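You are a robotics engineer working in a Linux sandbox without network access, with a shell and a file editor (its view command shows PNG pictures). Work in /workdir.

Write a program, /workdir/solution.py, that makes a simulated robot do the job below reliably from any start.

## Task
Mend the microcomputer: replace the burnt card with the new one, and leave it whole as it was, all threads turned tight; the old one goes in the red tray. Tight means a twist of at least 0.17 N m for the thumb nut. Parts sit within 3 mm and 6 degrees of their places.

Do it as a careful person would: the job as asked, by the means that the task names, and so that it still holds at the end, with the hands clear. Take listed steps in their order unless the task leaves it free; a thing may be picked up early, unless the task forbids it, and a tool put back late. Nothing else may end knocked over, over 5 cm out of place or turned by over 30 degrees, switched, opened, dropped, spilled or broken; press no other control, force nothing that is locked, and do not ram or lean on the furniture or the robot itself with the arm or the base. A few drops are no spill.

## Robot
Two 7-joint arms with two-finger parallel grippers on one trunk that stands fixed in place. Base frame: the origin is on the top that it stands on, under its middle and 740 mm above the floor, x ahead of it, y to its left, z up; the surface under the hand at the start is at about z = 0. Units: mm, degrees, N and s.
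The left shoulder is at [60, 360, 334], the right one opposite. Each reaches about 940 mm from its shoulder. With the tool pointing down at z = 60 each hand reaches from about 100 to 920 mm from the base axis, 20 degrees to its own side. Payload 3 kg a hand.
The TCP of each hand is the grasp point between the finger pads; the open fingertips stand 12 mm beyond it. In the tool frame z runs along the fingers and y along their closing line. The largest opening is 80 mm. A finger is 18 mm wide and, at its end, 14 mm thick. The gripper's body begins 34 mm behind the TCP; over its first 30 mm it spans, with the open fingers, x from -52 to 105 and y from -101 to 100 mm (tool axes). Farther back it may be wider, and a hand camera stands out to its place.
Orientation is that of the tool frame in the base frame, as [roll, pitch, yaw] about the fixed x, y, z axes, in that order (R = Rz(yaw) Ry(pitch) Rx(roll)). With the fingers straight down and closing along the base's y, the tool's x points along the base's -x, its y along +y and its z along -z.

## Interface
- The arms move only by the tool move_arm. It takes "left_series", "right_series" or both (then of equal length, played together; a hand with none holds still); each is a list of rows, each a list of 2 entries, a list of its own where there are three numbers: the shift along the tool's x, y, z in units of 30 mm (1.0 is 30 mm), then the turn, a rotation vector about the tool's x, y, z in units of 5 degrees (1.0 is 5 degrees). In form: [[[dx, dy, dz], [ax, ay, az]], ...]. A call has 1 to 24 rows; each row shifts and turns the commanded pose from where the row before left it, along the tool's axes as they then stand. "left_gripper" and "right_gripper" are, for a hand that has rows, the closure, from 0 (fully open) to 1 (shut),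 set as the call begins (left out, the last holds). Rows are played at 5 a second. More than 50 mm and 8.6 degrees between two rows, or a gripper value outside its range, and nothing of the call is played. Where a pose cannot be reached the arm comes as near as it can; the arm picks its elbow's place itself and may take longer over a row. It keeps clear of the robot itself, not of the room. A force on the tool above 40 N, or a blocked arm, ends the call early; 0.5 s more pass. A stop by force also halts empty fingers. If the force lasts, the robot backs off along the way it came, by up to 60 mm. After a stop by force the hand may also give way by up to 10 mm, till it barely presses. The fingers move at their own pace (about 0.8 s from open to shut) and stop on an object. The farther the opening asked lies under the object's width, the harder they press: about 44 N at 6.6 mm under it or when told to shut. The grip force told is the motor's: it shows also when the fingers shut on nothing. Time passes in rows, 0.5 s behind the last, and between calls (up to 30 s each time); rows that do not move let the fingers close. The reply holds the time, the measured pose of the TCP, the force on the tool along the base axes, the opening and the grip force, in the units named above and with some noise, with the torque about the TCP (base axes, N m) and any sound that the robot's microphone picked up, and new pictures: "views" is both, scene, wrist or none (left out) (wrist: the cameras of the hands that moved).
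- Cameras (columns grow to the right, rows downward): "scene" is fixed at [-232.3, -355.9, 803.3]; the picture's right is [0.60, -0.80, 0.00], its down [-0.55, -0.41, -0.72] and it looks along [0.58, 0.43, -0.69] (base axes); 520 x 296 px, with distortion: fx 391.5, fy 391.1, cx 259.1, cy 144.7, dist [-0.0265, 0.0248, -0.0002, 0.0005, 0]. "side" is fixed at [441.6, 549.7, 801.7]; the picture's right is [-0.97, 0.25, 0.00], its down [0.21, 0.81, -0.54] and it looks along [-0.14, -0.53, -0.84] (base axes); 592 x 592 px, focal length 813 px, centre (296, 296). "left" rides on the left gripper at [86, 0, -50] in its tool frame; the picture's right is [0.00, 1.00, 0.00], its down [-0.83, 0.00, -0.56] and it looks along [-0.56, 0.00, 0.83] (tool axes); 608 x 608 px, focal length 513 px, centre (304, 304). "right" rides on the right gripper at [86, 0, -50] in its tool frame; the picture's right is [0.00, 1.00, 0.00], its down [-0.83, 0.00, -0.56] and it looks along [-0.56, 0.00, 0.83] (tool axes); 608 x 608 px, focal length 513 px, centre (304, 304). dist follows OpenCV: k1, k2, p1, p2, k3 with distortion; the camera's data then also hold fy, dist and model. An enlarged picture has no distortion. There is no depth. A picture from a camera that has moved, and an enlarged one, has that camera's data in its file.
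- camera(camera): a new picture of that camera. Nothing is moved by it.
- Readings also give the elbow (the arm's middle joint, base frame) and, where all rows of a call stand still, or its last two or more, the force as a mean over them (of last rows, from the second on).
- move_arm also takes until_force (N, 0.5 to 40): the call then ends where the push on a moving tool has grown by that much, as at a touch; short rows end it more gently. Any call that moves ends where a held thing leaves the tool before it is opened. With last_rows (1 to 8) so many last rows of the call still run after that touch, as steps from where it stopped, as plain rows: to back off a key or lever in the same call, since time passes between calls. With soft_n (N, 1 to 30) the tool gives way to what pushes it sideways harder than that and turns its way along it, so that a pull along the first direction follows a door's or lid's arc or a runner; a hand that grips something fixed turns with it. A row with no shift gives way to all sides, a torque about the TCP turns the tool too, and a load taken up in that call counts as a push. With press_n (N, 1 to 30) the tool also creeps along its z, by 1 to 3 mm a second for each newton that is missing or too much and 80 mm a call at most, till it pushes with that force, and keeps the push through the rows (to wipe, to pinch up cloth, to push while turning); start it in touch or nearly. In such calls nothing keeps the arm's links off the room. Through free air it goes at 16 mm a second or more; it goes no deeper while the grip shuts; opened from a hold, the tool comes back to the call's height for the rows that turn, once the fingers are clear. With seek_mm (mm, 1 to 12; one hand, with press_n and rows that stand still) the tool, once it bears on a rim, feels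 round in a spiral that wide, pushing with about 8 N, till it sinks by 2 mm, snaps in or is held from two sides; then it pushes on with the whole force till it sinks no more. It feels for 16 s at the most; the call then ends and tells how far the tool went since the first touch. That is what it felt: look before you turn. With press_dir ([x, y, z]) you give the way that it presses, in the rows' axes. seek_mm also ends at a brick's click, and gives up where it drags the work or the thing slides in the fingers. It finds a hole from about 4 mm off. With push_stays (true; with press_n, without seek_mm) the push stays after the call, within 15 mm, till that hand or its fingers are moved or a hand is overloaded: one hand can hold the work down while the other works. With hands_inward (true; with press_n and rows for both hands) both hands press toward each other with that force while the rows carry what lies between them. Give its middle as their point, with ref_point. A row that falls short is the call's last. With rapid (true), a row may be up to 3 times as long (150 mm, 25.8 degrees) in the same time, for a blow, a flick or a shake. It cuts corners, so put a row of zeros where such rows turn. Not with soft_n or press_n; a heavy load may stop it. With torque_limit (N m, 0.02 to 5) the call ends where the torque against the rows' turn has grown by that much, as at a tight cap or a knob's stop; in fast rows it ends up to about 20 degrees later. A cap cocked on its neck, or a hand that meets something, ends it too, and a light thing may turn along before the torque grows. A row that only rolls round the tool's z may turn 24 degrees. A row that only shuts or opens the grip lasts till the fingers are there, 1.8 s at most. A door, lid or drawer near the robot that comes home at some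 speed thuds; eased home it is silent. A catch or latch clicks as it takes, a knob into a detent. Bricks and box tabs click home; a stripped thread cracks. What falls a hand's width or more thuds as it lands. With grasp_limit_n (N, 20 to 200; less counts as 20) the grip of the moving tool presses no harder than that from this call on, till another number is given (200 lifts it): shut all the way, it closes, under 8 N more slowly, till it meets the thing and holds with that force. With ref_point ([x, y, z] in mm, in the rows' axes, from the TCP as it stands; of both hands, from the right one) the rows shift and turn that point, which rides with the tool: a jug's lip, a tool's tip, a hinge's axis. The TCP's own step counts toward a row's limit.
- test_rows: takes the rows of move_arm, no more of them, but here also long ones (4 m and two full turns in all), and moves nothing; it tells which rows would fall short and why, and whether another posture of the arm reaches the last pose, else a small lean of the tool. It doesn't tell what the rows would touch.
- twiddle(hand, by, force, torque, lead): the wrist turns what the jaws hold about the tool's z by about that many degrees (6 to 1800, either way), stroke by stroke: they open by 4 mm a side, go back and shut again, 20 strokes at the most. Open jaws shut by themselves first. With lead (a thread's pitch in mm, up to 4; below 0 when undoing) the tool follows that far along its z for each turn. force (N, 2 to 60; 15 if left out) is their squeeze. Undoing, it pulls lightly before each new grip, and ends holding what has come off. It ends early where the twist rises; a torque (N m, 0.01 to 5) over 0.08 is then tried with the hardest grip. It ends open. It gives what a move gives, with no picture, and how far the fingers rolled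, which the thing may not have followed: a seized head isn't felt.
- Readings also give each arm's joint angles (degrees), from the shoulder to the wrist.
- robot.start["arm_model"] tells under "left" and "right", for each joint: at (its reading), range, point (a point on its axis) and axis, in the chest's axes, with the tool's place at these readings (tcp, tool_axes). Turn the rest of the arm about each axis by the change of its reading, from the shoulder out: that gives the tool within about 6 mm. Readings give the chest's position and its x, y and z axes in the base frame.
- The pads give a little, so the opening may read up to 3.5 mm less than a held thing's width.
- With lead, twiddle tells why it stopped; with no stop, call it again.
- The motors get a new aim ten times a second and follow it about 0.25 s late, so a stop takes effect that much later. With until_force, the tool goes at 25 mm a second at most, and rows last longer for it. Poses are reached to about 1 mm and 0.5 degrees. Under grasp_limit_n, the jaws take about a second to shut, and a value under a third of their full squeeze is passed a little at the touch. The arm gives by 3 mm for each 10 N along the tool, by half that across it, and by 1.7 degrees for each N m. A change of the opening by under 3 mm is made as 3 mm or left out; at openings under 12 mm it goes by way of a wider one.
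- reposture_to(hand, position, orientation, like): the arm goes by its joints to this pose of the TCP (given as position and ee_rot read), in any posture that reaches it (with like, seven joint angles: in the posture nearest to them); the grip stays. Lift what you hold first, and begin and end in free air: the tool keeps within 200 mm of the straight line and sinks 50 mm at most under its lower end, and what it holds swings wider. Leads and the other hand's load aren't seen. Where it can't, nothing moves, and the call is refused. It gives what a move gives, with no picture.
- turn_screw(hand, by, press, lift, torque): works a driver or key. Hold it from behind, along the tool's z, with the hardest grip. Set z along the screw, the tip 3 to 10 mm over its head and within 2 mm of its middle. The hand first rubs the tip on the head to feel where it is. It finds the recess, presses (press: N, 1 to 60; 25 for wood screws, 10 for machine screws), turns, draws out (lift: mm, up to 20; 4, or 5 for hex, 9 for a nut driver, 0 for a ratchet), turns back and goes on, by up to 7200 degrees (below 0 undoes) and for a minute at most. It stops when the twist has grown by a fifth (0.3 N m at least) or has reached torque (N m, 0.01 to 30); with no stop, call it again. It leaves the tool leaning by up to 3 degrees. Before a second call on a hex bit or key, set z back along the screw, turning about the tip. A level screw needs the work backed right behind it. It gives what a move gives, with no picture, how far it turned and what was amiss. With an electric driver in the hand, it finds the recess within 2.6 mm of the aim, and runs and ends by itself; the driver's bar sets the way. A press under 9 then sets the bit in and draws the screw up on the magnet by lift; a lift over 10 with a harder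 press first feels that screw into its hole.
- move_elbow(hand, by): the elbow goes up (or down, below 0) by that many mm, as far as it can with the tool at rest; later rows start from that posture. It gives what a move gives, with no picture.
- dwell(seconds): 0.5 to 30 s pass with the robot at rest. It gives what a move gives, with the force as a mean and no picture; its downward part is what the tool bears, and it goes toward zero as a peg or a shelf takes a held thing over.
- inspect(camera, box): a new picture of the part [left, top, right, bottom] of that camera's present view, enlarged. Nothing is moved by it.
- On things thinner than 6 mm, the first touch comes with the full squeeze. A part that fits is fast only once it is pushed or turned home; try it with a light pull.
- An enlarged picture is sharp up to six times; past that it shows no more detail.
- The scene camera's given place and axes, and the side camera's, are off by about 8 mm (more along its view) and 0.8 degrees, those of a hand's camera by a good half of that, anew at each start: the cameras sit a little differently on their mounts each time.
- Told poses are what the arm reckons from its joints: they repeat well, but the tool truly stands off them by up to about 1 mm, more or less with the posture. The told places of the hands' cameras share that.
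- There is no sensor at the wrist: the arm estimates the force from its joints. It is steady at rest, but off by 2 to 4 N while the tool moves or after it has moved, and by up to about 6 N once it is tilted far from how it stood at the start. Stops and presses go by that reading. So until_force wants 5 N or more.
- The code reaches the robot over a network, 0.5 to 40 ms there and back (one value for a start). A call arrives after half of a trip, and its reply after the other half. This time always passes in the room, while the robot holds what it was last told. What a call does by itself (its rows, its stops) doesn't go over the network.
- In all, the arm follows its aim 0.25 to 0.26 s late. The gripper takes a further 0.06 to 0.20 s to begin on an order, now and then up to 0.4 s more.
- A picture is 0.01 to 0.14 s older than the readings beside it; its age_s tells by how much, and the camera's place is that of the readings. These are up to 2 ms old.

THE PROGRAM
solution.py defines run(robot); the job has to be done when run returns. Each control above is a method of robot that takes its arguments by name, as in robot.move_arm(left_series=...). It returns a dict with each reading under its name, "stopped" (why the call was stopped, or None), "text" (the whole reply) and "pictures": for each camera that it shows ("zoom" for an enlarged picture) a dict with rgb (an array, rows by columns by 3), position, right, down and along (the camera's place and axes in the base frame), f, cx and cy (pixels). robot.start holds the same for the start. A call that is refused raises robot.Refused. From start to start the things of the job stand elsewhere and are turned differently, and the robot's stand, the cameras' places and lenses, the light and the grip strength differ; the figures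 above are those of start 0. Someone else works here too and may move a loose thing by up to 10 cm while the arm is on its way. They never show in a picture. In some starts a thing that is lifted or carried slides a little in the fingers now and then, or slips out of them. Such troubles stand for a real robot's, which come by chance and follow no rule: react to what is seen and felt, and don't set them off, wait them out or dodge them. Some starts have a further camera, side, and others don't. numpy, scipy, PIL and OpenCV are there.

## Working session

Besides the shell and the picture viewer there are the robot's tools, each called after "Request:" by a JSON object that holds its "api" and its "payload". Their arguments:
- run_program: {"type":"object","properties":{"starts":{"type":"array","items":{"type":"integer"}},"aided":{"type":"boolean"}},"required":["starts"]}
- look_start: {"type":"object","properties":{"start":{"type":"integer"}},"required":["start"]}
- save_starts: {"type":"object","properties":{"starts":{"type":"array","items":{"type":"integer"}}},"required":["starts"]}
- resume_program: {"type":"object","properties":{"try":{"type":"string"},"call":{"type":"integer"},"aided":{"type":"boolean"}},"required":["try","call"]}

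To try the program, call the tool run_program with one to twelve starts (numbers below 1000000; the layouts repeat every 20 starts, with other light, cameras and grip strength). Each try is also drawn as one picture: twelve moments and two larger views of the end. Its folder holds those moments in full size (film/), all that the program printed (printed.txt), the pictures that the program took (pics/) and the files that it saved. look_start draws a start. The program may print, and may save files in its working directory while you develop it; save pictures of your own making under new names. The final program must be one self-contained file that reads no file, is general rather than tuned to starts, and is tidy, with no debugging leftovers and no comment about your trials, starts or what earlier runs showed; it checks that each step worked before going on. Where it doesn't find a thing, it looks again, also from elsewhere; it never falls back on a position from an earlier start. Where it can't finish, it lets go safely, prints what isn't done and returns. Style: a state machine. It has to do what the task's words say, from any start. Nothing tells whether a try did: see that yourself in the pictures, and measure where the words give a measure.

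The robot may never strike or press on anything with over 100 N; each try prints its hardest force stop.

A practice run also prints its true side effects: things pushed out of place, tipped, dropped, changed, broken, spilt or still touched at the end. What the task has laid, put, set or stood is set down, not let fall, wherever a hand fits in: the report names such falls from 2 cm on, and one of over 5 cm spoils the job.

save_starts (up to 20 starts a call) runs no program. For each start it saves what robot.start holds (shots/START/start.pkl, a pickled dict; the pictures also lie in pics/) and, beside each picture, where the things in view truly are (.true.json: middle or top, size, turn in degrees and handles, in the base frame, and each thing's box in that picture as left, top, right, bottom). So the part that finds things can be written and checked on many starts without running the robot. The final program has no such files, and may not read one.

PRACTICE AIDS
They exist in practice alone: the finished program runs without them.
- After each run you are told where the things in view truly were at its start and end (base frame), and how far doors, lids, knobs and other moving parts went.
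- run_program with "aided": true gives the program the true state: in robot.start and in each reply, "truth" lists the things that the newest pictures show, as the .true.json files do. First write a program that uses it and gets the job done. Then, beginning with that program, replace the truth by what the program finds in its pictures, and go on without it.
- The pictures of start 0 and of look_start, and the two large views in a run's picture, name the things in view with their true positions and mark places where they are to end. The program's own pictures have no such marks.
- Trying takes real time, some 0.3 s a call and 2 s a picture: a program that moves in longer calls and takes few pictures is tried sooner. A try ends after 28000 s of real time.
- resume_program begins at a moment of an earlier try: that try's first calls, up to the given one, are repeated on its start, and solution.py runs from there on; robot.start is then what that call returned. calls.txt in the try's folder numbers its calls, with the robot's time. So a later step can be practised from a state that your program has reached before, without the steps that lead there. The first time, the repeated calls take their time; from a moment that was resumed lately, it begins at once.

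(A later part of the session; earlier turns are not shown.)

```bash
cd /workdir/dev; sed -n 278,326p things.py; cat arm.py
```

```text
    def fit_in_hand(self, view, tool, hold):
        """In the hand, it shows plainly which side has the chips."""
        self.handled = True
        holds = np.array([hold, hold @ pose(R=turn('z', 180))])
        supposed, turned = painted([view], tool @ holds, self.paint)
        return super().fit_in_hand(view, tool, holds[int(turned > max(1.8 * supposed, 0.6))])

    def laid_flat(self, T):
        """The pose it would have if it fell over where it leans."""
        down = np.copysign(1, T[2, 1]) * UP
        x = np.cross(down, T[:3, 2])
        x /= np.linalg.norm(x) + 1e-9
        middle = carry(T, (0, 0, -35)) * (1, 1, 0) + 4 * UP
        return pose(middle, np.column_stack([x, down, np.cross(x, down)])) @ pose((0, 0, 35))

    def likely_starts(self, view, starts):
        return [starts[0], *starts[np.argsort(-painted([view], starts, self.paint + self.foot))[:8]], *starts[1:12]]

    def doubt(self, view, T):
        """The rows of chips have edges like the board's foot; the gold contacts tell them apart."""
        foot, whole = (painted([view], T[None], paint)[0] for paint in (self.foot, self.paint))
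        return 0.12 * ramp(foot, 0.55, 0.2) + 0.2 * ramp(whole, 0.7, 0.4)

    def is_pinched(self, hold):
        return abs(hold[1, 1]) > 0.6

    def pinches(self, T, opening):
        """Tool poses for taking a card that stands on edge by its faces, anywhere along its top."""
        found, yaw = [], yaw_of(T[:, 1:]) + 90
        for half, tilt in product((0, 180), (0, -18, 18)):
            tool = hand_pose(*carry(T, (0, 0, -35)), yaw + half, tilt)
            x, y, z = carry(inv(tool) @ T, self.body).T
            for along, depth in product(range(-42, 43, 6), (6, 10, 15)):
                under = np.abs(x - along) < 9
                tip = z[under].min(initial=np.inf) + depth
                between = y[under & (z < tip)]
                if len(between) > 20 and np.ptp(between) < opening - 7 and tip - z.min() < 40:
                    found.append(tool @ pose((along, (between.min() + between.max()) / 2, tip - FINGERTIP)))
        return found if abs(T[2, 1]) < 0.75 else []

    def grips(self, T):
        """The fingers may lean any way about the tab's length or stand to one side, and end just short of the board."""
        found = []
        for side, yaw, lean in product((0, 3.5, -3.5, 7, -7), (90, -90), range(-120, 121, 5)):
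            tool = self.grip(T @ pose((0, side, 0)), (T @ hand_pose(0, 0, 0, yaw, lean))[:3, :3])
            finger = carry(inv(T) @ tool, block((-9, 9), (0, 0), (-8, FINGERTIP), 1))
            level = finger[np.abs(finger[:, 1]) < 2, 2]
            if len(level) > 20 and tilt_of(tool) > 123 and side * T[2, 1] > -2:
                found.append(self.off_floor(T, pose(T[:3, 2] * (-10.9 - level.min())) @ tool))


POINT_DOWN = turn('y', 180)
STILL = [[0, 0, 0], [0, 0, 0]]
FINGERTIP, EYE = 13.3, np.array([86, 0, -50])
BENCH_DEPTH = 630.0
HAND_BODY = np.vstack([block((-20, 20), (-101, 101), (-34, -34), 20), block((-52, -52), (-18, 18), (-85, -45), 20),
                       block((66, 110), (-24, 24), (-62, -36), 26), block((-30, 30), (-101, 101), (-100, -100), 40)]
                      + [arc((0, 0, z), radius, count=16).points for radius, z in ((88, -105), (70, -170), (70, -250))])


class Trouble(Exception):
    """A step did not go as it should."""


def hand_pose(x, y, z, yaw=0.0, tilt=0.0):
    """Fingers down; at yaw 0 they close along y. A tilt of 34 makes the camera look straight down."""
    return pose((x, y, z), turn('z', yaw) @ POINT_DOWN @ turn('y', tilt))


def lean_of(hold):
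    """The tilt of the hand at which a thing held like this is upright."""
    return np.degrees(np.arctan2(hold[0, 2], -hold[2, 2]))


def finger_cloud(opening):
    finger = block((-9, 9), (opening / 2 + 2, opening / 2 + 14), (-8, FINGERTIP), 12)
    return np.vstack([finger, finger * (1, -1, 1)])


def rubbing(tools, opening, pillars):
    """For each tool pose, how much the fingers meet or pinch some pillars (x, y, half length, half width, top)."""
    swept = block((-9, 9), (-opening / 2 - 14, opening / 2 + 14), (-20, FINGERTIP - 1), 4)
    x, y, z = np.moveaxis(carry_each(tools, swept), -1, 0)
    gaps = np.min([np.max([np.abs(x - u) - length, np.abs(y - v) - width, z - top], 0) for u, v, length, width, top in pillars], 0)
    return np.sqrt(np.sum(np.maximum(2 - gaps, 0), 1))


class Arm:
    """One arm with its gripper and hand camera. `load` is the thing it holds, `hold` that thing's pose in the tool."""

    def __init__(self, robot, hand):
        self.robot, self.hand = robot, hand
        self.sense = 1 if hand == 'right' else -1
        model = robot.start['arm_model'][hand]
        chest = pose(robot.start['chest position'], np.transpose(robot.start['chest axes']))
        self.pivots, self.axes = carry(chest, model['point']), model['axis'] @ chest[:3, :3].T
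        self.home, self.home_angles = chest @ pose(model['tcp'], np.transpose(model['tool_axes'])), model['at']
        self.limits = np.transpose(model['range'])
        self.shoulder = self.pivots[0, :2]
        self.mount = self.load = self.hold = None
        self.barred, self.twisted, self.gripped = [], False, 0.0
        self.read(robot.start)

    def read(self, reply):
        self.reply = reply
        self.T = pose(reply[self.hand + '_position'],
                      Rot.from_euler('xyz', reply[self.hand + '_ee_rot'], degrees=True).as_matrix())
        self.width, self.force = reply[self.hand + '_width'], reply[self.hand + '_wrist_force']
        trace(self)  #dev
        if self.load and (self.width < 0.6 * self.gripped - 0.2 or 'left the tool' in (reply['stopped'] or '')):
            thing, self.load = self.load, None
            thing.lose(self.T @ self.hold)
            raise Trouble(f'the {thing.name} slipped out of the fingers')
        return reply['stopped']

    @property
    def z(self):
        return self.T[2, 3]

    @property
    def cloud(self):
        """Points on the hand and its load, in the tool frame."""
        return np.vstack([HAND_BODY, finger_cloud(self.width)] + ([carry(self.hold, self.load.cloud)] if self.load else []))

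    def bearing(self, p):
        """Direction and distance of a point from the shoulder's upright axis."""
        d = np.asarray(p)[..., :2] - self.shoulder
        return np.degrees(np.arctan2(d[..., 1], d[..., 0])), np.hypot(d[..., 0], d[..., 1])

    def roll_range(self, p):
        """The lowest and highest yaw that the wrist allows at a point."""
        middle = self.bearing(p)[0] + 45 * self.sense
        return middle - 140, middle + 140

    def heading(self, T):
        """The yaw of a tool pose, counted so that the wrist never has to pass its stop."""
        middle = np.mean(self.roll_range(T[..., :3, 3]), 0)
        return middle + wrap(np.degrees(np.arctan2(-T[..., 0, 1], T[..., 1, 1])) - middle)

    def strain(self, T):
        """A cost for tool poses near the arm's limits, the robot itself or the back of the bench; infinite beyond them."""
        wrist = T[..., :3, 3] - 207 * T[..., :3, 2]
        radius = self.bearing(wrist)[1]
        outward = np.degrees(np.arcsin(np.sum(T[..., :2, 2] * (wrist[..., :2] - self.shoulder), -1) / radius))
        bend = (radius - 330) / 9 + (wrist[..., 2] - 207) / 7 - outward
        trunk, other = (np.linalg.norm(wrist[..., :2] - place, axis=-1) for place in (0, self.shoulder * (1, -1)))
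        roll = np.abs(self.heading(T) - np.mean(self.roll_range(T[..., :3, 3]), 0))
        cost = (10 * (ramp(radius, 325, 280) + ramp(radius, 690, 760) + ramp(roll, 115, 145)) + roll / 60
                + 20 * (ramp(trunk, 160, 110) + ramp(other, 270, 170) + ramp(bend, 10, -25)))
        within = (radius > 280) & (radius < 760) & (roll < 145) & (bend > -28)
        return np.where(within & (other > 210) & (wrist[..., 0] < BENCH_DEPTH - 70), cost, np.inf)

    def tool_at(self, angles):
        T = pose()
        turns = Rot.from_rotvec(self.axes * np.subtract(angles, self.home_angles)[:, None], degrees=True)
        for pivot, R in zip(self.pivots, turns.as_matrix()):
            T = T @ pose(pivot - R @ pivot, R)
        return T @ self.home

    def posture(self, T):
        """Joint angles that reach a tool pose with the elbow uppermost, or None."""
        if np.isinf(self.strain(T)):
            return None

        def errors(angles):
            miss = inv(T) @ self.tool_at(angles)
            return np.r_[miss[:3, 3], 3 * Rot.from_matrix(miss[:3, :3]).as_rotvec(degrees=True), 0.03 * angles[2]]

        direction = self.bearing(carry(T, (0, 0, -207)))[0]
        start = np.array([self.sense * direction, 0, 0, 130, 0, 50, self.sense * (direction - self.heading(T))])
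        low, high = self.limits.copy()
        low[[2, 4, 5]], high[[2, 4]] = (-25, -75, -28), (25, 75)
        found = least_squares(errors, np.clip(start, low + 1, high - 1), bounds=(low, high), x_scale=30, max_nfev=30)
        return found.x if np.abs(found.fun[:6]).max() < 1 else None

    def reaches(self, T):
        """True if the arm can come down on a pose, and has not failed to get to one like it before."""
        if sum(np.linalg.norm((T - other)[:2, 3]) < 45 and angle_between(T, other) < 22 for other in self.barred) > 1:
            return False
        return self.posture(T) is not None and self.posture(raised(T, 70)) is not None

    def path(self, ends, step, finer=1):
        """Poses along the straight line between two, or along an arc where the line passes too near the shoulder."""
        places = np.array([T[:3, 3] for T in ends])
        yaws = [self.heading(T) for T in ends]
        leans = [turn('z', -yaw) @ T[:3, :3] for yaw, T in zip(yaws, ends)]
        lean = Rot.from_matrix(leans[0].T @ leans[1]).as_rotvec()
        angle = abs(yaws[1] - yaws[0]) + np.degrees(np.linalg.norm(lean))
        count = finer * int(np.ceil(max(np.linalg.norm(places[1] - places[0]) / step, angle / 8.4, 1)))
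        points = np.linspace(*places, count + 1)
        directions, radii = self.bearing(places)
        if self.bearing(points)[1].min() < min(320, *radii) - 2:
            directions, radii = np.radians(np.linspace(*directions, count + 1)), np.linspace(*radii, count + 1)
            points[:, :2] = self.shoulder + radii[:, None] * np.c_[np.cos(directions), np.sin(directions)]
        return np.array([pose(point, turn('z', np.interp(s, (0, 1), yaws)) @ leans[0] @ Rot.from_rotvec(s * lean).as_matrix())
                         for point, s in zip(points, np.linspace(0, 1, count + 1))])

    def play(self, rows, opening=None, **options):
        """Plays rows. Returns why they were stopped, or None."""
        if opening is not None:
            options[self.hand + '_gripper'] = float(1 - opening / 80)
        for start in range(0, len(rows), 24):
            stopped = self.read(self.robot.move_arm(**{self.hand + '_series': rows[start:start + 24]}, **options))
            if stopped or 'out of reach' in self.reply['text']:
                return stopped
        return None

    def rows(self, path, step):
        """The rows that lead from the present pose through all of a path but its first pose."""
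        poses, rows = [self.T], []
        for T in path[1:]:
            count = int(np.ceil(max(distance(T, poses[-1]) / (1.3 * step), angle_between(T, poses[-1]) / 8.55))) or 1
            turned = Rot.from_matrix(poses[-1][:3, :3].T @ T[:3, :3]).as_rotvec() / count
            for point in np.linspace(poses[-1][:3, 3], T[:3, 3], count + 1)[1:]:
                rows.append([(carry(inv(poses[-1]), point) / 30).tolist(), (np.degrees(turned) / 5).tolist()])
                poses.append(pose(point, poses[-1][:3, :3] @ Rot.from_rotvec(turned).as_matrix()))
        return rows

    def follow(self, path, step, **options):
        """Moves along a path. True if something stopped the hand; where the arm falls short, it goes back."""
        if self.play(self.rows(path, step), **options):
            return True
        if distance(self.T, path[-1]) > 8 or angle_between(self.T, path[-1]) > 5:
            self.barred += [path[-1]] * (2 if distance(self.T, path[-1]) < 40 else 1)
            self.twisted = True
            reached = np.argmin([distance(self.T, T) + angle_between(self.T, T) for T in path])
            self.play(self.rows(path[reached::-1], step), until_force=9)
            raise Trouble(f'the {self.hand} hand did not get where it was sent')
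        return False

    def go_along(self, path, step, **options):
        if self.follow(path, step, **options):
            raise Trouble(f'something was in the way of the {self.hand} hand')

    def go(self, goal, step=35.0, **options):
        """Moves through free air."""
        self.go_along(self.path((self.T, goal), step), step, **options)

    def descend(self, goal):
        """Moves toward a pose near things, ready to stop."""
        self.go(goal, 5, until_force=9)

    def settle(self, goal):
        """Comes down on a pose in short moves, each of which corrects what the one before missed."""
        for height in (5, 2, 0):
            self.go(raised(goal, height), 5)

    def feel(self, goal, force=6.0, step=2.0, **options):
        """Moves slowly toward a pose. True if something stopped the hand on the way."""
        return self.follow(self.path((self.T, goal), step), step, until_force=force, **options)

    def ease_on(self, goal, force, step, within):
        """Lowers a load with a hole, feeling round if it bears on the stud. True if it ends this near to the pose."""
        self.feel(goal, force, step)
        if self.z > goal[2, 3] + within:
            self.play([STILL] * 2, press_n=6, seek_mm=3)
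        return self.z <= goal[2, 3] + within

    def rise(self, z, step=35.0):
        if self.z < z - 1:
            self.go(raised(self.T, z - self.z), step)

    def raise_elbow(self):
        """Brings the elbow uppermost again if it has sagged to one side."""
        toward_wrist = self.bearing(carry(self.T, (0, 0, -207)))[0]
        toward_elbow, radius = self.bearing(self.reply[self.hand + '_elbow'])
        if radius * abs(np.sin(np.radians(toward_elbow - toward_wrist))) > 50:
            self.read(self.robot.move_elbow(hand=self.hand, by=300))

    def swing(self, goal):
        """Moves by the joints, high over everything, into the posture with the elbow uppermost."""
        angles = self.posture(goal)
        if angles is None:
            raise Trouble(f'a place is out of the {self.hand} arm\'s reach')
        self.read(self.robot.reposture_to(
            hand=self.hand, position=goal[:3, 3].tolist(), like=angles.tolist(),
            orientation=Rot.from_matrix(goal[:3, :3]).as_euler('xyz', degrees=True).tolist()))
        self.twisted = False

    def round_shoulder(self, direction, radius):
        x, y = self.shoulder + radius * turn('z', direction * self.sense)[:2, 0]
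        return hand_pose(x, y, 400, direction * self.sense)

    def stand_by(self):
        """Swings the raised arm out to its own side, out of the other's way."""
        self.swing(self.round_shoulder(0, 380))
        self.swing(self.round_shoulder(-85, 590))

    def roll_to(self, yaw, **options):
        """Turns about the fingers' axis. Returns why it was stopped, or None."""
        degrees = self.heading(self.T) - yaw
        count = int(np.ceil(abs(degrees) / 23.9)) or 1
        return self.play([[[0, 0, 0], [0, 0, degrees / count / 5]]] * count, **options)

    def open(self, opening):
        self.load = None
        self.play([STILL], opening)

    def shut(self, thing):
        """Grips a thing. True if the fingers stopped at about its width."""
        self.play([STILL], 0, grasp_limit_n=thing.squeeze)
        return 0.6 * thing.width < self.width < thing.width + 4

    def look(self, at_load=False):
        """A new picture, in which the fingers count as screens; so does the load, unless it is what is looked at."""
        screens = [(FINGER, self.T @ pose(R=turn('z', side)) @ pose((0, self.width / 2, 0))) for side in (0, 180)]
        if self.load and not at_load:
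            screens += [(solid, self.T @ self.hold) for solid in self.load.solids]
        return View(self.robot.camera(camera=self.hand)['pictures'][self.hand], self.mount, screens)
```

```bash
cd /workdir/dev; cat lidvis.py; cat lib.py; cat dbg.py; cat h_drop.py h_cards.py
```

```text
LID_TOP = 105.0
SEEMING_HEIGHTS = LID_TOP + np.arange(-20, 21, 4)
STUD_Y = 72.0
SLOTS = [(side * 27.0, 9.0 * k) for side in (-1, 1) for k in range(-6, 7)]
LID_EDGES = joined(
    [line((x - 9, y + s * 2.09, 0), (x + 9, y + s * 2.09, 0), (0, -s, 0), 0, 4.5) for x, y in SLOTS for s in (-1, 1)]
    + [arc((x + s * 8.75, y, 0), 2, 45 - 90 * s, 135 - 90 * s, 2, 0, True) for x, y in SLOTS for s in (-1, 1)]
    + [line((s * 45, -76, 0), (s * 45, 76, 0), (s, 0, 0), 0, 3) for s in (-1, 1)]
    + [line((-39, s * 82, 0), (39, s * 82, 0), (0, s, 0), 0, 2) for s in (-1, 1)])
LID_SCREENS = [box((-8, 8), (-21, 21), (0, 24))] + [box((-13, 13), (y - 13, y + 13), (0, 18)) for y in (-STUD_Y, STUD_Y)]


def lid_model(eye):
    """The lid's edges; its frame lies in the middle of its top face, y through the holes."""
    edges = LID_EDGES.facing_away(eye)
    return edges.where(~np.any([screen.hides(edges.points, eye) for screen in LID_SCREENS], 0))


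def slot_stencil(yaw, cell):
    steps = np.arange(-76, 76 + cell / 2, cell)
    grid = np.stack(np.meshgrid(steps, steps, indexing='ij'), -1) @ turn('z', yaw)[:2, :2]
    x, y = np.abs(grid[..., 0]), grid[..., 1]
    off = np.hypot(np.maximum(np.abs(x - 27) - 9, 0), y - 9 * np.clip(np.round(y / 9), -6, 6))
    inside = (x > 11) & (x < 43) & (np.abs(y) < 64)
    stencil = np.clip(off - 2, -0.7, 0.7)
    return ((stencil - stencil[inside].mean()) * inside).astype(np.float32), inside.astype(np.float32)


def spot_lid(view, middle, half, heights, yaws):
    """Finds the lid's vent slots by correlation. Returns scores and rough poses: the best, and one slot to either side."""
    cell, best = 1.0, (0.0, None)
    shades = np.uint8(90 * np.log(view.smooth / 20 + 1))
    stencils = [(yaw, *slot_stencil(yaw, cell)) for yaw in yaws]
    for z in heights:
        flat, shown, points = view.plan(shades, middle, z, half + 76, cell)
        flat = -np.minimum(np.abs(np.float32(flat) - cv2.medianBlur(flat, 27)).max(2) / 90, 0.5)
        flat = (flat - cv2.blur(flat, (31, 31))) * shown
        for yaw, stencil, inside in stencils:
            energy = cv2.matchTemplate(flat * flat, inside, cv2.TM_CCORR) + 0.002 * inside.sum()
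            score = cv2.matchTemplate(flat, stencil, cv2.TM_CCORR) / np.sqrt(energy) / np.linalg.norm(stencil)
            i, j = np.unravel_index(score.argmax(), score.shape)
            if score[i, j] > best[0]:
                best = (float(score[i, j]), pose(points[i + 76, j + 76], turn('z', yaw)))
    return [(best[0] + 0.2, best[1] @ pose((0, y, 0))) for y in (0, -9, 9) if best[0] > 0.3]


def calibrate(views, lid):
    """Finds a hand camera's true mount from views of the closed lid, and the lid's pose; None if they do not agree."""
    matches = []
    for view in views:
        guesses = spot_lid(view, lid[:2, 3], 32, SEEMING_HEIGHTS, yaw_of(lid) + np.arange(-3, 4, 1.5))
        T, share = max((fit([view], lid_model, T, (3, 3, 3, 1, 1, 1), (6, 4, 3, 2, 2)) for _, T in guesses),
                       key=lambda pair: pair[1], default=(None, 0))
        note('    view', show(T), round(share, 2))  #dev
        if share < 0.5:
            return None
        matches.append(match_edges(view, lid_model(carry(inv(T), view.eye)), T, 2))

    def errors(x):
        mount, T = nudge(x[:6]), upright(x[6], x[7], LID_TOP, x[8])
        return np.concatenate([misfit(v, m, inv(v.told @ mount) @ T) for v, m in zip(views, matches)])

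    x = np.r_[np.zeros(6), lid[:2, 3], yaw_of(lid)]
    prior = np.array([5, 5, 8, 0.5, 0.5, 0.5])
    x = least_squares(lambda x: np.r_[errors(x) / 2, x[:6] / prior], x).x
    note('    calibration', x, np.median(np.abs(errors(x))))  #dev
    if np.median(np.abs(errors(x))) > 0.9 or np.linalg.norm(x[3:6]) > 2.5:
        return None
    return nudge(x[:6]), upright(x[6], x[7], LID_TOP, x[8])
import glob,pickle,time
from pio import load
from mont import mont
src=''.join(open('/workdir/dev/'+f).read() for f in open('/workdir/dev/parts').read().split())
def trace(*a):pass
def note(*a):print(*a)
def compare(*a):pass
exec(compile(src,'parts','exec'))
np.set_printoptions(precision=2,suppress=True,linewidth=200)
def show(T):
    if T is None: return 'None'
    return '[%.2f %.2f %.2f | %.2f %.2f %.2f]' % (*T[:3, 3], *Rot.from_matrix(T[:3, :3]).as_euler('xyz', degrees=True))
class FakeRobot:
    start=pickle.load(open('/workdir/shots/0/start.pkl','rb'))
def pics(d,h): return [f for f in sorted(glob.glob(f'/workdir/runs/{d}/pics/*_{h}.png')) if '/000_' not in f]
import zlib
def state(d,tag='a'): return pickle.loads(zlib.decompress(open(f'/workdir/runs/{d}/state_{tag}.bin','rb').read()))
exec(open('/workdir/dev/tools.py').read().replace('from vis import *','').split('def cal005')[0])
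CAM=pose((86,0,-50),Rot.from_matrix(np.array([[0,1,0],[-0.829,0,-0.559],[-0.559,0,0.829]]).T).as_matrix())
def tool_of(v): return v.told@inv(CAM)
def VF(f,m=None,w=80):
    v=View(load(f),m,[]); v.tool=tool_of(v)
    v.screens=[(FINGER, v.tool @ pose(R=turn('z', side)) @ pose((0, w / 2, 0))) for side in (0, 180)]
    return v
def V(d,n,h,m,w=80): return VF(f'/workdir/runs/{d}/pics/{n:03d}_{h}.png',m,w)
import re
def picfile(d,n):
    calls=[int(m.group(1)) for m in re.finditer(r'#(\d+) picture',open(f'/workdir/runs/{d}/log.txt').read())]
    files=sorted((f for f in glob.glob(f'/workdir/runs/{d}/pics/*.png') if '/000_' not in f),key=lambda f:int(f.split('/')[-1].split('_')[0]))
    files=files[len(files)-len(calls):] if len(files)>len(calls) else files
    return files[calls.index(n)]
def st(d,n=None):
    fs=sorted(glob.glob(f'/workdir/runs/{d}/state_*.bin'))
    if n is not None: fs=[f for f in fs if int(f[-8:-4])<=n] or fs[:1]
    return pickle.loads(zlib.decompress(open(fs[-1],'rb').read()))
def VC(d,n,w=None):
    f=picfile(d,n); h='left' if 'left' in f else 'right'
    if w is None:
        w=80
        for m in re.finditer(r'#(\d+) t\S+ ([LR]) .*? w([\d.]+) q',open(f'/workdir/runs/{d}/log.txt').read()):
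            if int(m.group(1))<n and m.group(2)==h[0].upper(): w=float(m.group(3))
    return VF(f,st(d)['arms'][h]['mount'],w)
def room_of(s):
    r=Room.__new__(Room); r.__dict__.update(s['room']); r.grown={}; r.xy=Room.CORNER+Room.CELL*np.stack(np.indices(Room.SHAPE),-1); return r
def room_pic(r,z=2,marks=()):
    H=np.max([r.fixed,*r.things.values()],0)
    im=cv2.applyColorMap(np.uint8(np.clip(H/300,0,1)**.5*255),cv2.COLORMAP_JET); im[H==0]=255
    im=cv2.resize(im[::-1,::-1],None,fx=z,fy=z,interpolation=cv2.INTER_NEAREST)
    f=lambda x,y:(int((Room.SHAPE[1]-1-(y-Room.CORNER[1])/4+.5)*z),int((Room.SHAPE[0]-1-(x-Room.CORNER[0])/4+.5)*z))
    for y,c in((360,(0,160,0)),(-360,(160,0,160))):
        for rr in(300,745): cv2.circle(im,f(60,y),int(rr/4*z),c,1)
    for p in marks: cv2.circle(im,f(*p[:2]),3,(0,0,0),-1)
    return im
def note(*a):pass
def ex(thing,d,calls,place,last=None,pic=False):
    views=[VC(d,n) for n in calls]; t=time.time()
    thing.last=last if last is not None else pose()
    v,T=thing.identify(views,None if place is None else np.array(place,float))
    print(d,calls,'t %.1f  %.2f'%(time.time()-t,v),show(T),'tilt %.0f'%tilt_of(T) if T is not None else '')
    return [overlay(v,thing.model_at(T),T,box='auto') for v in views] if pic else T

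class _R(FakeRobot): Refused=Exception
def job_at(d,n):
    s=st(d,n); job=Job(_R())
    job.__dict__.update(s['job']); job.arm=getattr(job,s['arm']); job.room=room_of(s)
    th={t.name:t for t in (job.cage,job.lid,job.tray,job.old,job.new,*job.nuts)}
    for k,t in th.items(): t.__dict__.update(s['things'][k])
    for h,a in s['arms'].items():
        getattr(job,h).__dict__.update(a); getattr(job,h).load=th.get(a['load'])
    return job


import pickle as _pickle, time as _time, zlib as _zlib, base64 as _b64, traceback as _tb
_LOG = open('log.txt', 'w', buffering=1)
_N = [0]
TRUE = {}
BLOB = None
LIMIT = [1200]
_SAID = Counter()


def print(*a, _p=print):
    _SAID[a] += 1
    if _SAID[a] < 3 and sum(min(v, 2) for v in _SAID.values()) < 14 or str(a[0]).startswith(('The', 'Not', 'CRASH')): _p(*a)
np.set_printoptions(precision=2, suppress=True, linewidth=200)


def note(*a):
    _LOG.write(' '.join(map(str, a)) + '\n')


def show(T):
    if T is None: return 'None'
    return '[%.2f %.2f %.2f | %.2f %.2f %.2f]' % (*T[:3, 3], *Rot.from_matrix(T[:3, :3]).as_euler('xyz', degrees=True))


def absorb(r):
    if 'truth' in r:
        TRUE.clear()
    for t in r.get('truth', []):
        TRUE.setdefault(t['name'], []).append(t)


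def compare(thing, T=None):
    T = thing.T if T is None else T
    name, mid = {'cage': ('card cage', (0, 0, -47)), 'lid': ('cage lid', (0, 0, 10.5)), 'red tray': ('red tray', (0, 0, 4)),
                 'burnt card': ('burnt card', (0, 0, -35)), 'new card': ('new card', (0, 0, -35))}.get(thing.name, ('thumb nut', (0, 0, -8.5)))
    p = carry(T, mid)
    ts = sorted(TRUE.get(name, []), key=lambda t: np.linalg.norm(np.array(t.get('centre', t.get('top'))) - p))
    if ts:
        t = ts[0]
        note('    TRUE', thing.name, p.round(1), 'err', (p - t.get('centre', t.get('top'))).round(1), 'yaw %.1f/%s tilt %.1f/%s' % (yaw_of(T), t.get('yaw'), tilt_of(T), t.get('tilt')))
    else:
        note('    AT', thing.name, p.round(1), 'yaw %.1f tilt %.1f' % (yaw_of(T), tilt_of(T)))


def trace(arm):
    r, h = arm.reply, arm.hand
    extra = [l for l in r['text'].split('\n') if l.strip() and not l.startswith(('left_', 'right_', 'chest', 't:')) and 'allow a turn' not in l]
    import sys
    f = sys._getframe(2); names = []
    while f and f.f_code.co_name != 'run' and len(names) < 3:
        if f.f_code.co_name not in ('play', 'follow', 'go_along', '<listcomp>', '<genexpr>'): names.append(f.f_code.co_name)
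        f = f.f_back
    note('  #%d t%.1f %s %s p[%.1f %.1f %.1f] y%.1f F%s T%s w%.1f q%s' % (_N[0], r['t'], h[0].upper(), '<'.join(names), *arm.T[:3, 3], arm.heading(arm.T),
         r[h + '_wrist_force'], r[h + '_ft_torque'][2], arm.width, [int(q) for q in r[h + '_joint angles']]), ' | '.join(extra)[:400])


class Counted:
    def __init__(s, robot):
        s._r = robot; s.start = robot.start; s.Refused = robot.Refused
    def __getattr__(s, k):
        if k.startswith('_'): raise AttributeError(k)
        f = getattr(s._r, k)
        def g(**kw):
            _N[0] += 1
            if _N[0] > LIMIT[0]: raise RuntimeError('call limit')
            r = f(**kw)
            absorb(r)
            if k in ('camera', 'inspect'): note('  #%d picture' % _N[0], kw)
            return r
        return g


def _plain(o, skip):
    return {k: v for k, v in o.__dict__.items() if k not in skip}


def _things(job):
    return {t.name: t for t in (job.cage, job.lid, job.tray, job.old, job.new, *job.nuts)}


def mark(job, state):
    note('STATE', state, 'call', _N[0])
    d = {'state': state, 'call': _N[0], 'arm': job.arm.hand,
         'job': _plain(job, ('robot', 'left', 'right', 'arm', 'room', 'cage', 'lid', 'tray', 'old', 'new', 'nuts', 'states', 'usual')),
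         'room': job.room and _plain(job.room, ('grown', 'xy')),
         'things': {n: _plain(t, ('model', 'twin', 'cage')) for n, t in _things(job).items()},
         'arms': {a.hand: dict(_plain(a, ('robot', 'reply', 'load')), load=a.load and a.load.name) for a in (job.left, job.right)}}
    open('state_%04d.bin' % _N[0], 'wb').write(_zlib.compress(_pickle.dumps(d)))


def restore(job, d):
    job.__dict__.update(d['job']); job.arm = getattr(job, d['arm'])
    if d['room']:
        job.room = Room.__new__(Room); job.room.__dict__.update(d['room']); job.room.grown = {}
        job.room.xy = Room.CORNER + Room.CELL * np.stack(np.indices(Room.SHAPE), -1)
    things = _things(job)
    for n, t in things.items(): t.__dict__.update(d['things'][n])
    for h, a in d['arms'].items():
        getattr(job, h).__dict__.update(a); getattr(job, h).load = things.get(a['load'])


def develop(robot, Job):
    try:
        if BLOB:
            d, robot.start = _pickle.loads(_b64.b64decode(BLOB))
            d = _pickle.loads(_zlib.decompress(d))
            job = Job(robot); restore(job, d); _N[0] = d['call']
            if 'hook' in globals(): hook(job)
            job.run(d['state'])
        else:
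            job = Job(robot)
            if 'hook' in globals(): hook(job)
            job.run()
    except Exception as e:
        note(_tb.format_exc()); print('CRASH', repr(e))
    note('END')
def hook(job):
    rng = np.random.default_rng(int(abs(job.robot.start['left_position'][0] * 10) + job.robot.start['pictures']['left']['rgb'].sum() % 9973) if 'pictures' in job.robot.start else 1)
    left = [2]
    plain = Arm.play
    def play(self, rows, opening=None, **options):
        moving = self.load and len(rows) > 2 and 'press_n' not in options and np.abs(np.array(rows)[:, 0]).sum() > 0.6
        if moving and left[0] and rng.random() < (0.07 if 'until_force' not in options else 0.03):
            left[0] -= 1
            k = int(rng.integers(1, len(rows)))
            stopped = plain(self, rows[:k], opening, **options)
            if stopped: return stopped
            note('SABOTAGE', self.load.name, show(self.T @ self.hold))
            plain(self, [STILL], self.width + 6)
            plain(self, [STILL], 0)
        return plain(self, rows, opening, **options)
    Arm.play = play
def hook(job):
    rng = np.random.default_rng(int(abs(job.robot.start['left_position'][0] * 10) + job.robot.start['pictures']['left']['rgb'].sum() % 9973) if 'pictures' in job.robot.start else 1)
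    left = {'new card': 2, 'burnt card': 1}
    LIMIT[0] = 800
    plain = Arm.play
    import sys
    def play(self, rows, opening=None, **options):
        f = sys._getframe(1); names = []
        while f: names.append(f.f_code.co_name); f = f.f_back
        names = [n for n in names if n not in ('play', 'follow', 'go_along', 'go')]
        if self.load and left.get(self.load.name) and len(rows) > 2 and names[0] == 'travel' and names[1] in ('insert', 'scrap'):
            T, near = self.T, []
            for k, (s, r) in enumerate(rows):
                T = T @ pose(30 * np.array(s), Rot.from_rotvec(5 * np.array(r), degrees=True).as_matrix())
                p = carry(inv(job.cage.last) @ T @ self.hold, (0, 0, -35))
                if abs(p[0]) < 85 and abs(p[1]) < 125: near.append(k + 1)
            if near:
                left[self.load.name] -= 1
                k = int(rng.choice(near))
                stopped = plain(self, rows[:k], opening, **options)
                if stopped: return stopped
                note('SABOTAGE', self.load.name, show(self.T @ self.hold), 'in cage', show(inv(job.cage.last) @ self.T @ self.hold))
                plain(self, [STILL], self.width + 6)
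                plain(self, [STILL], 0)
        return plain(self, rows, opening, **options)
    Arm.play = play
```

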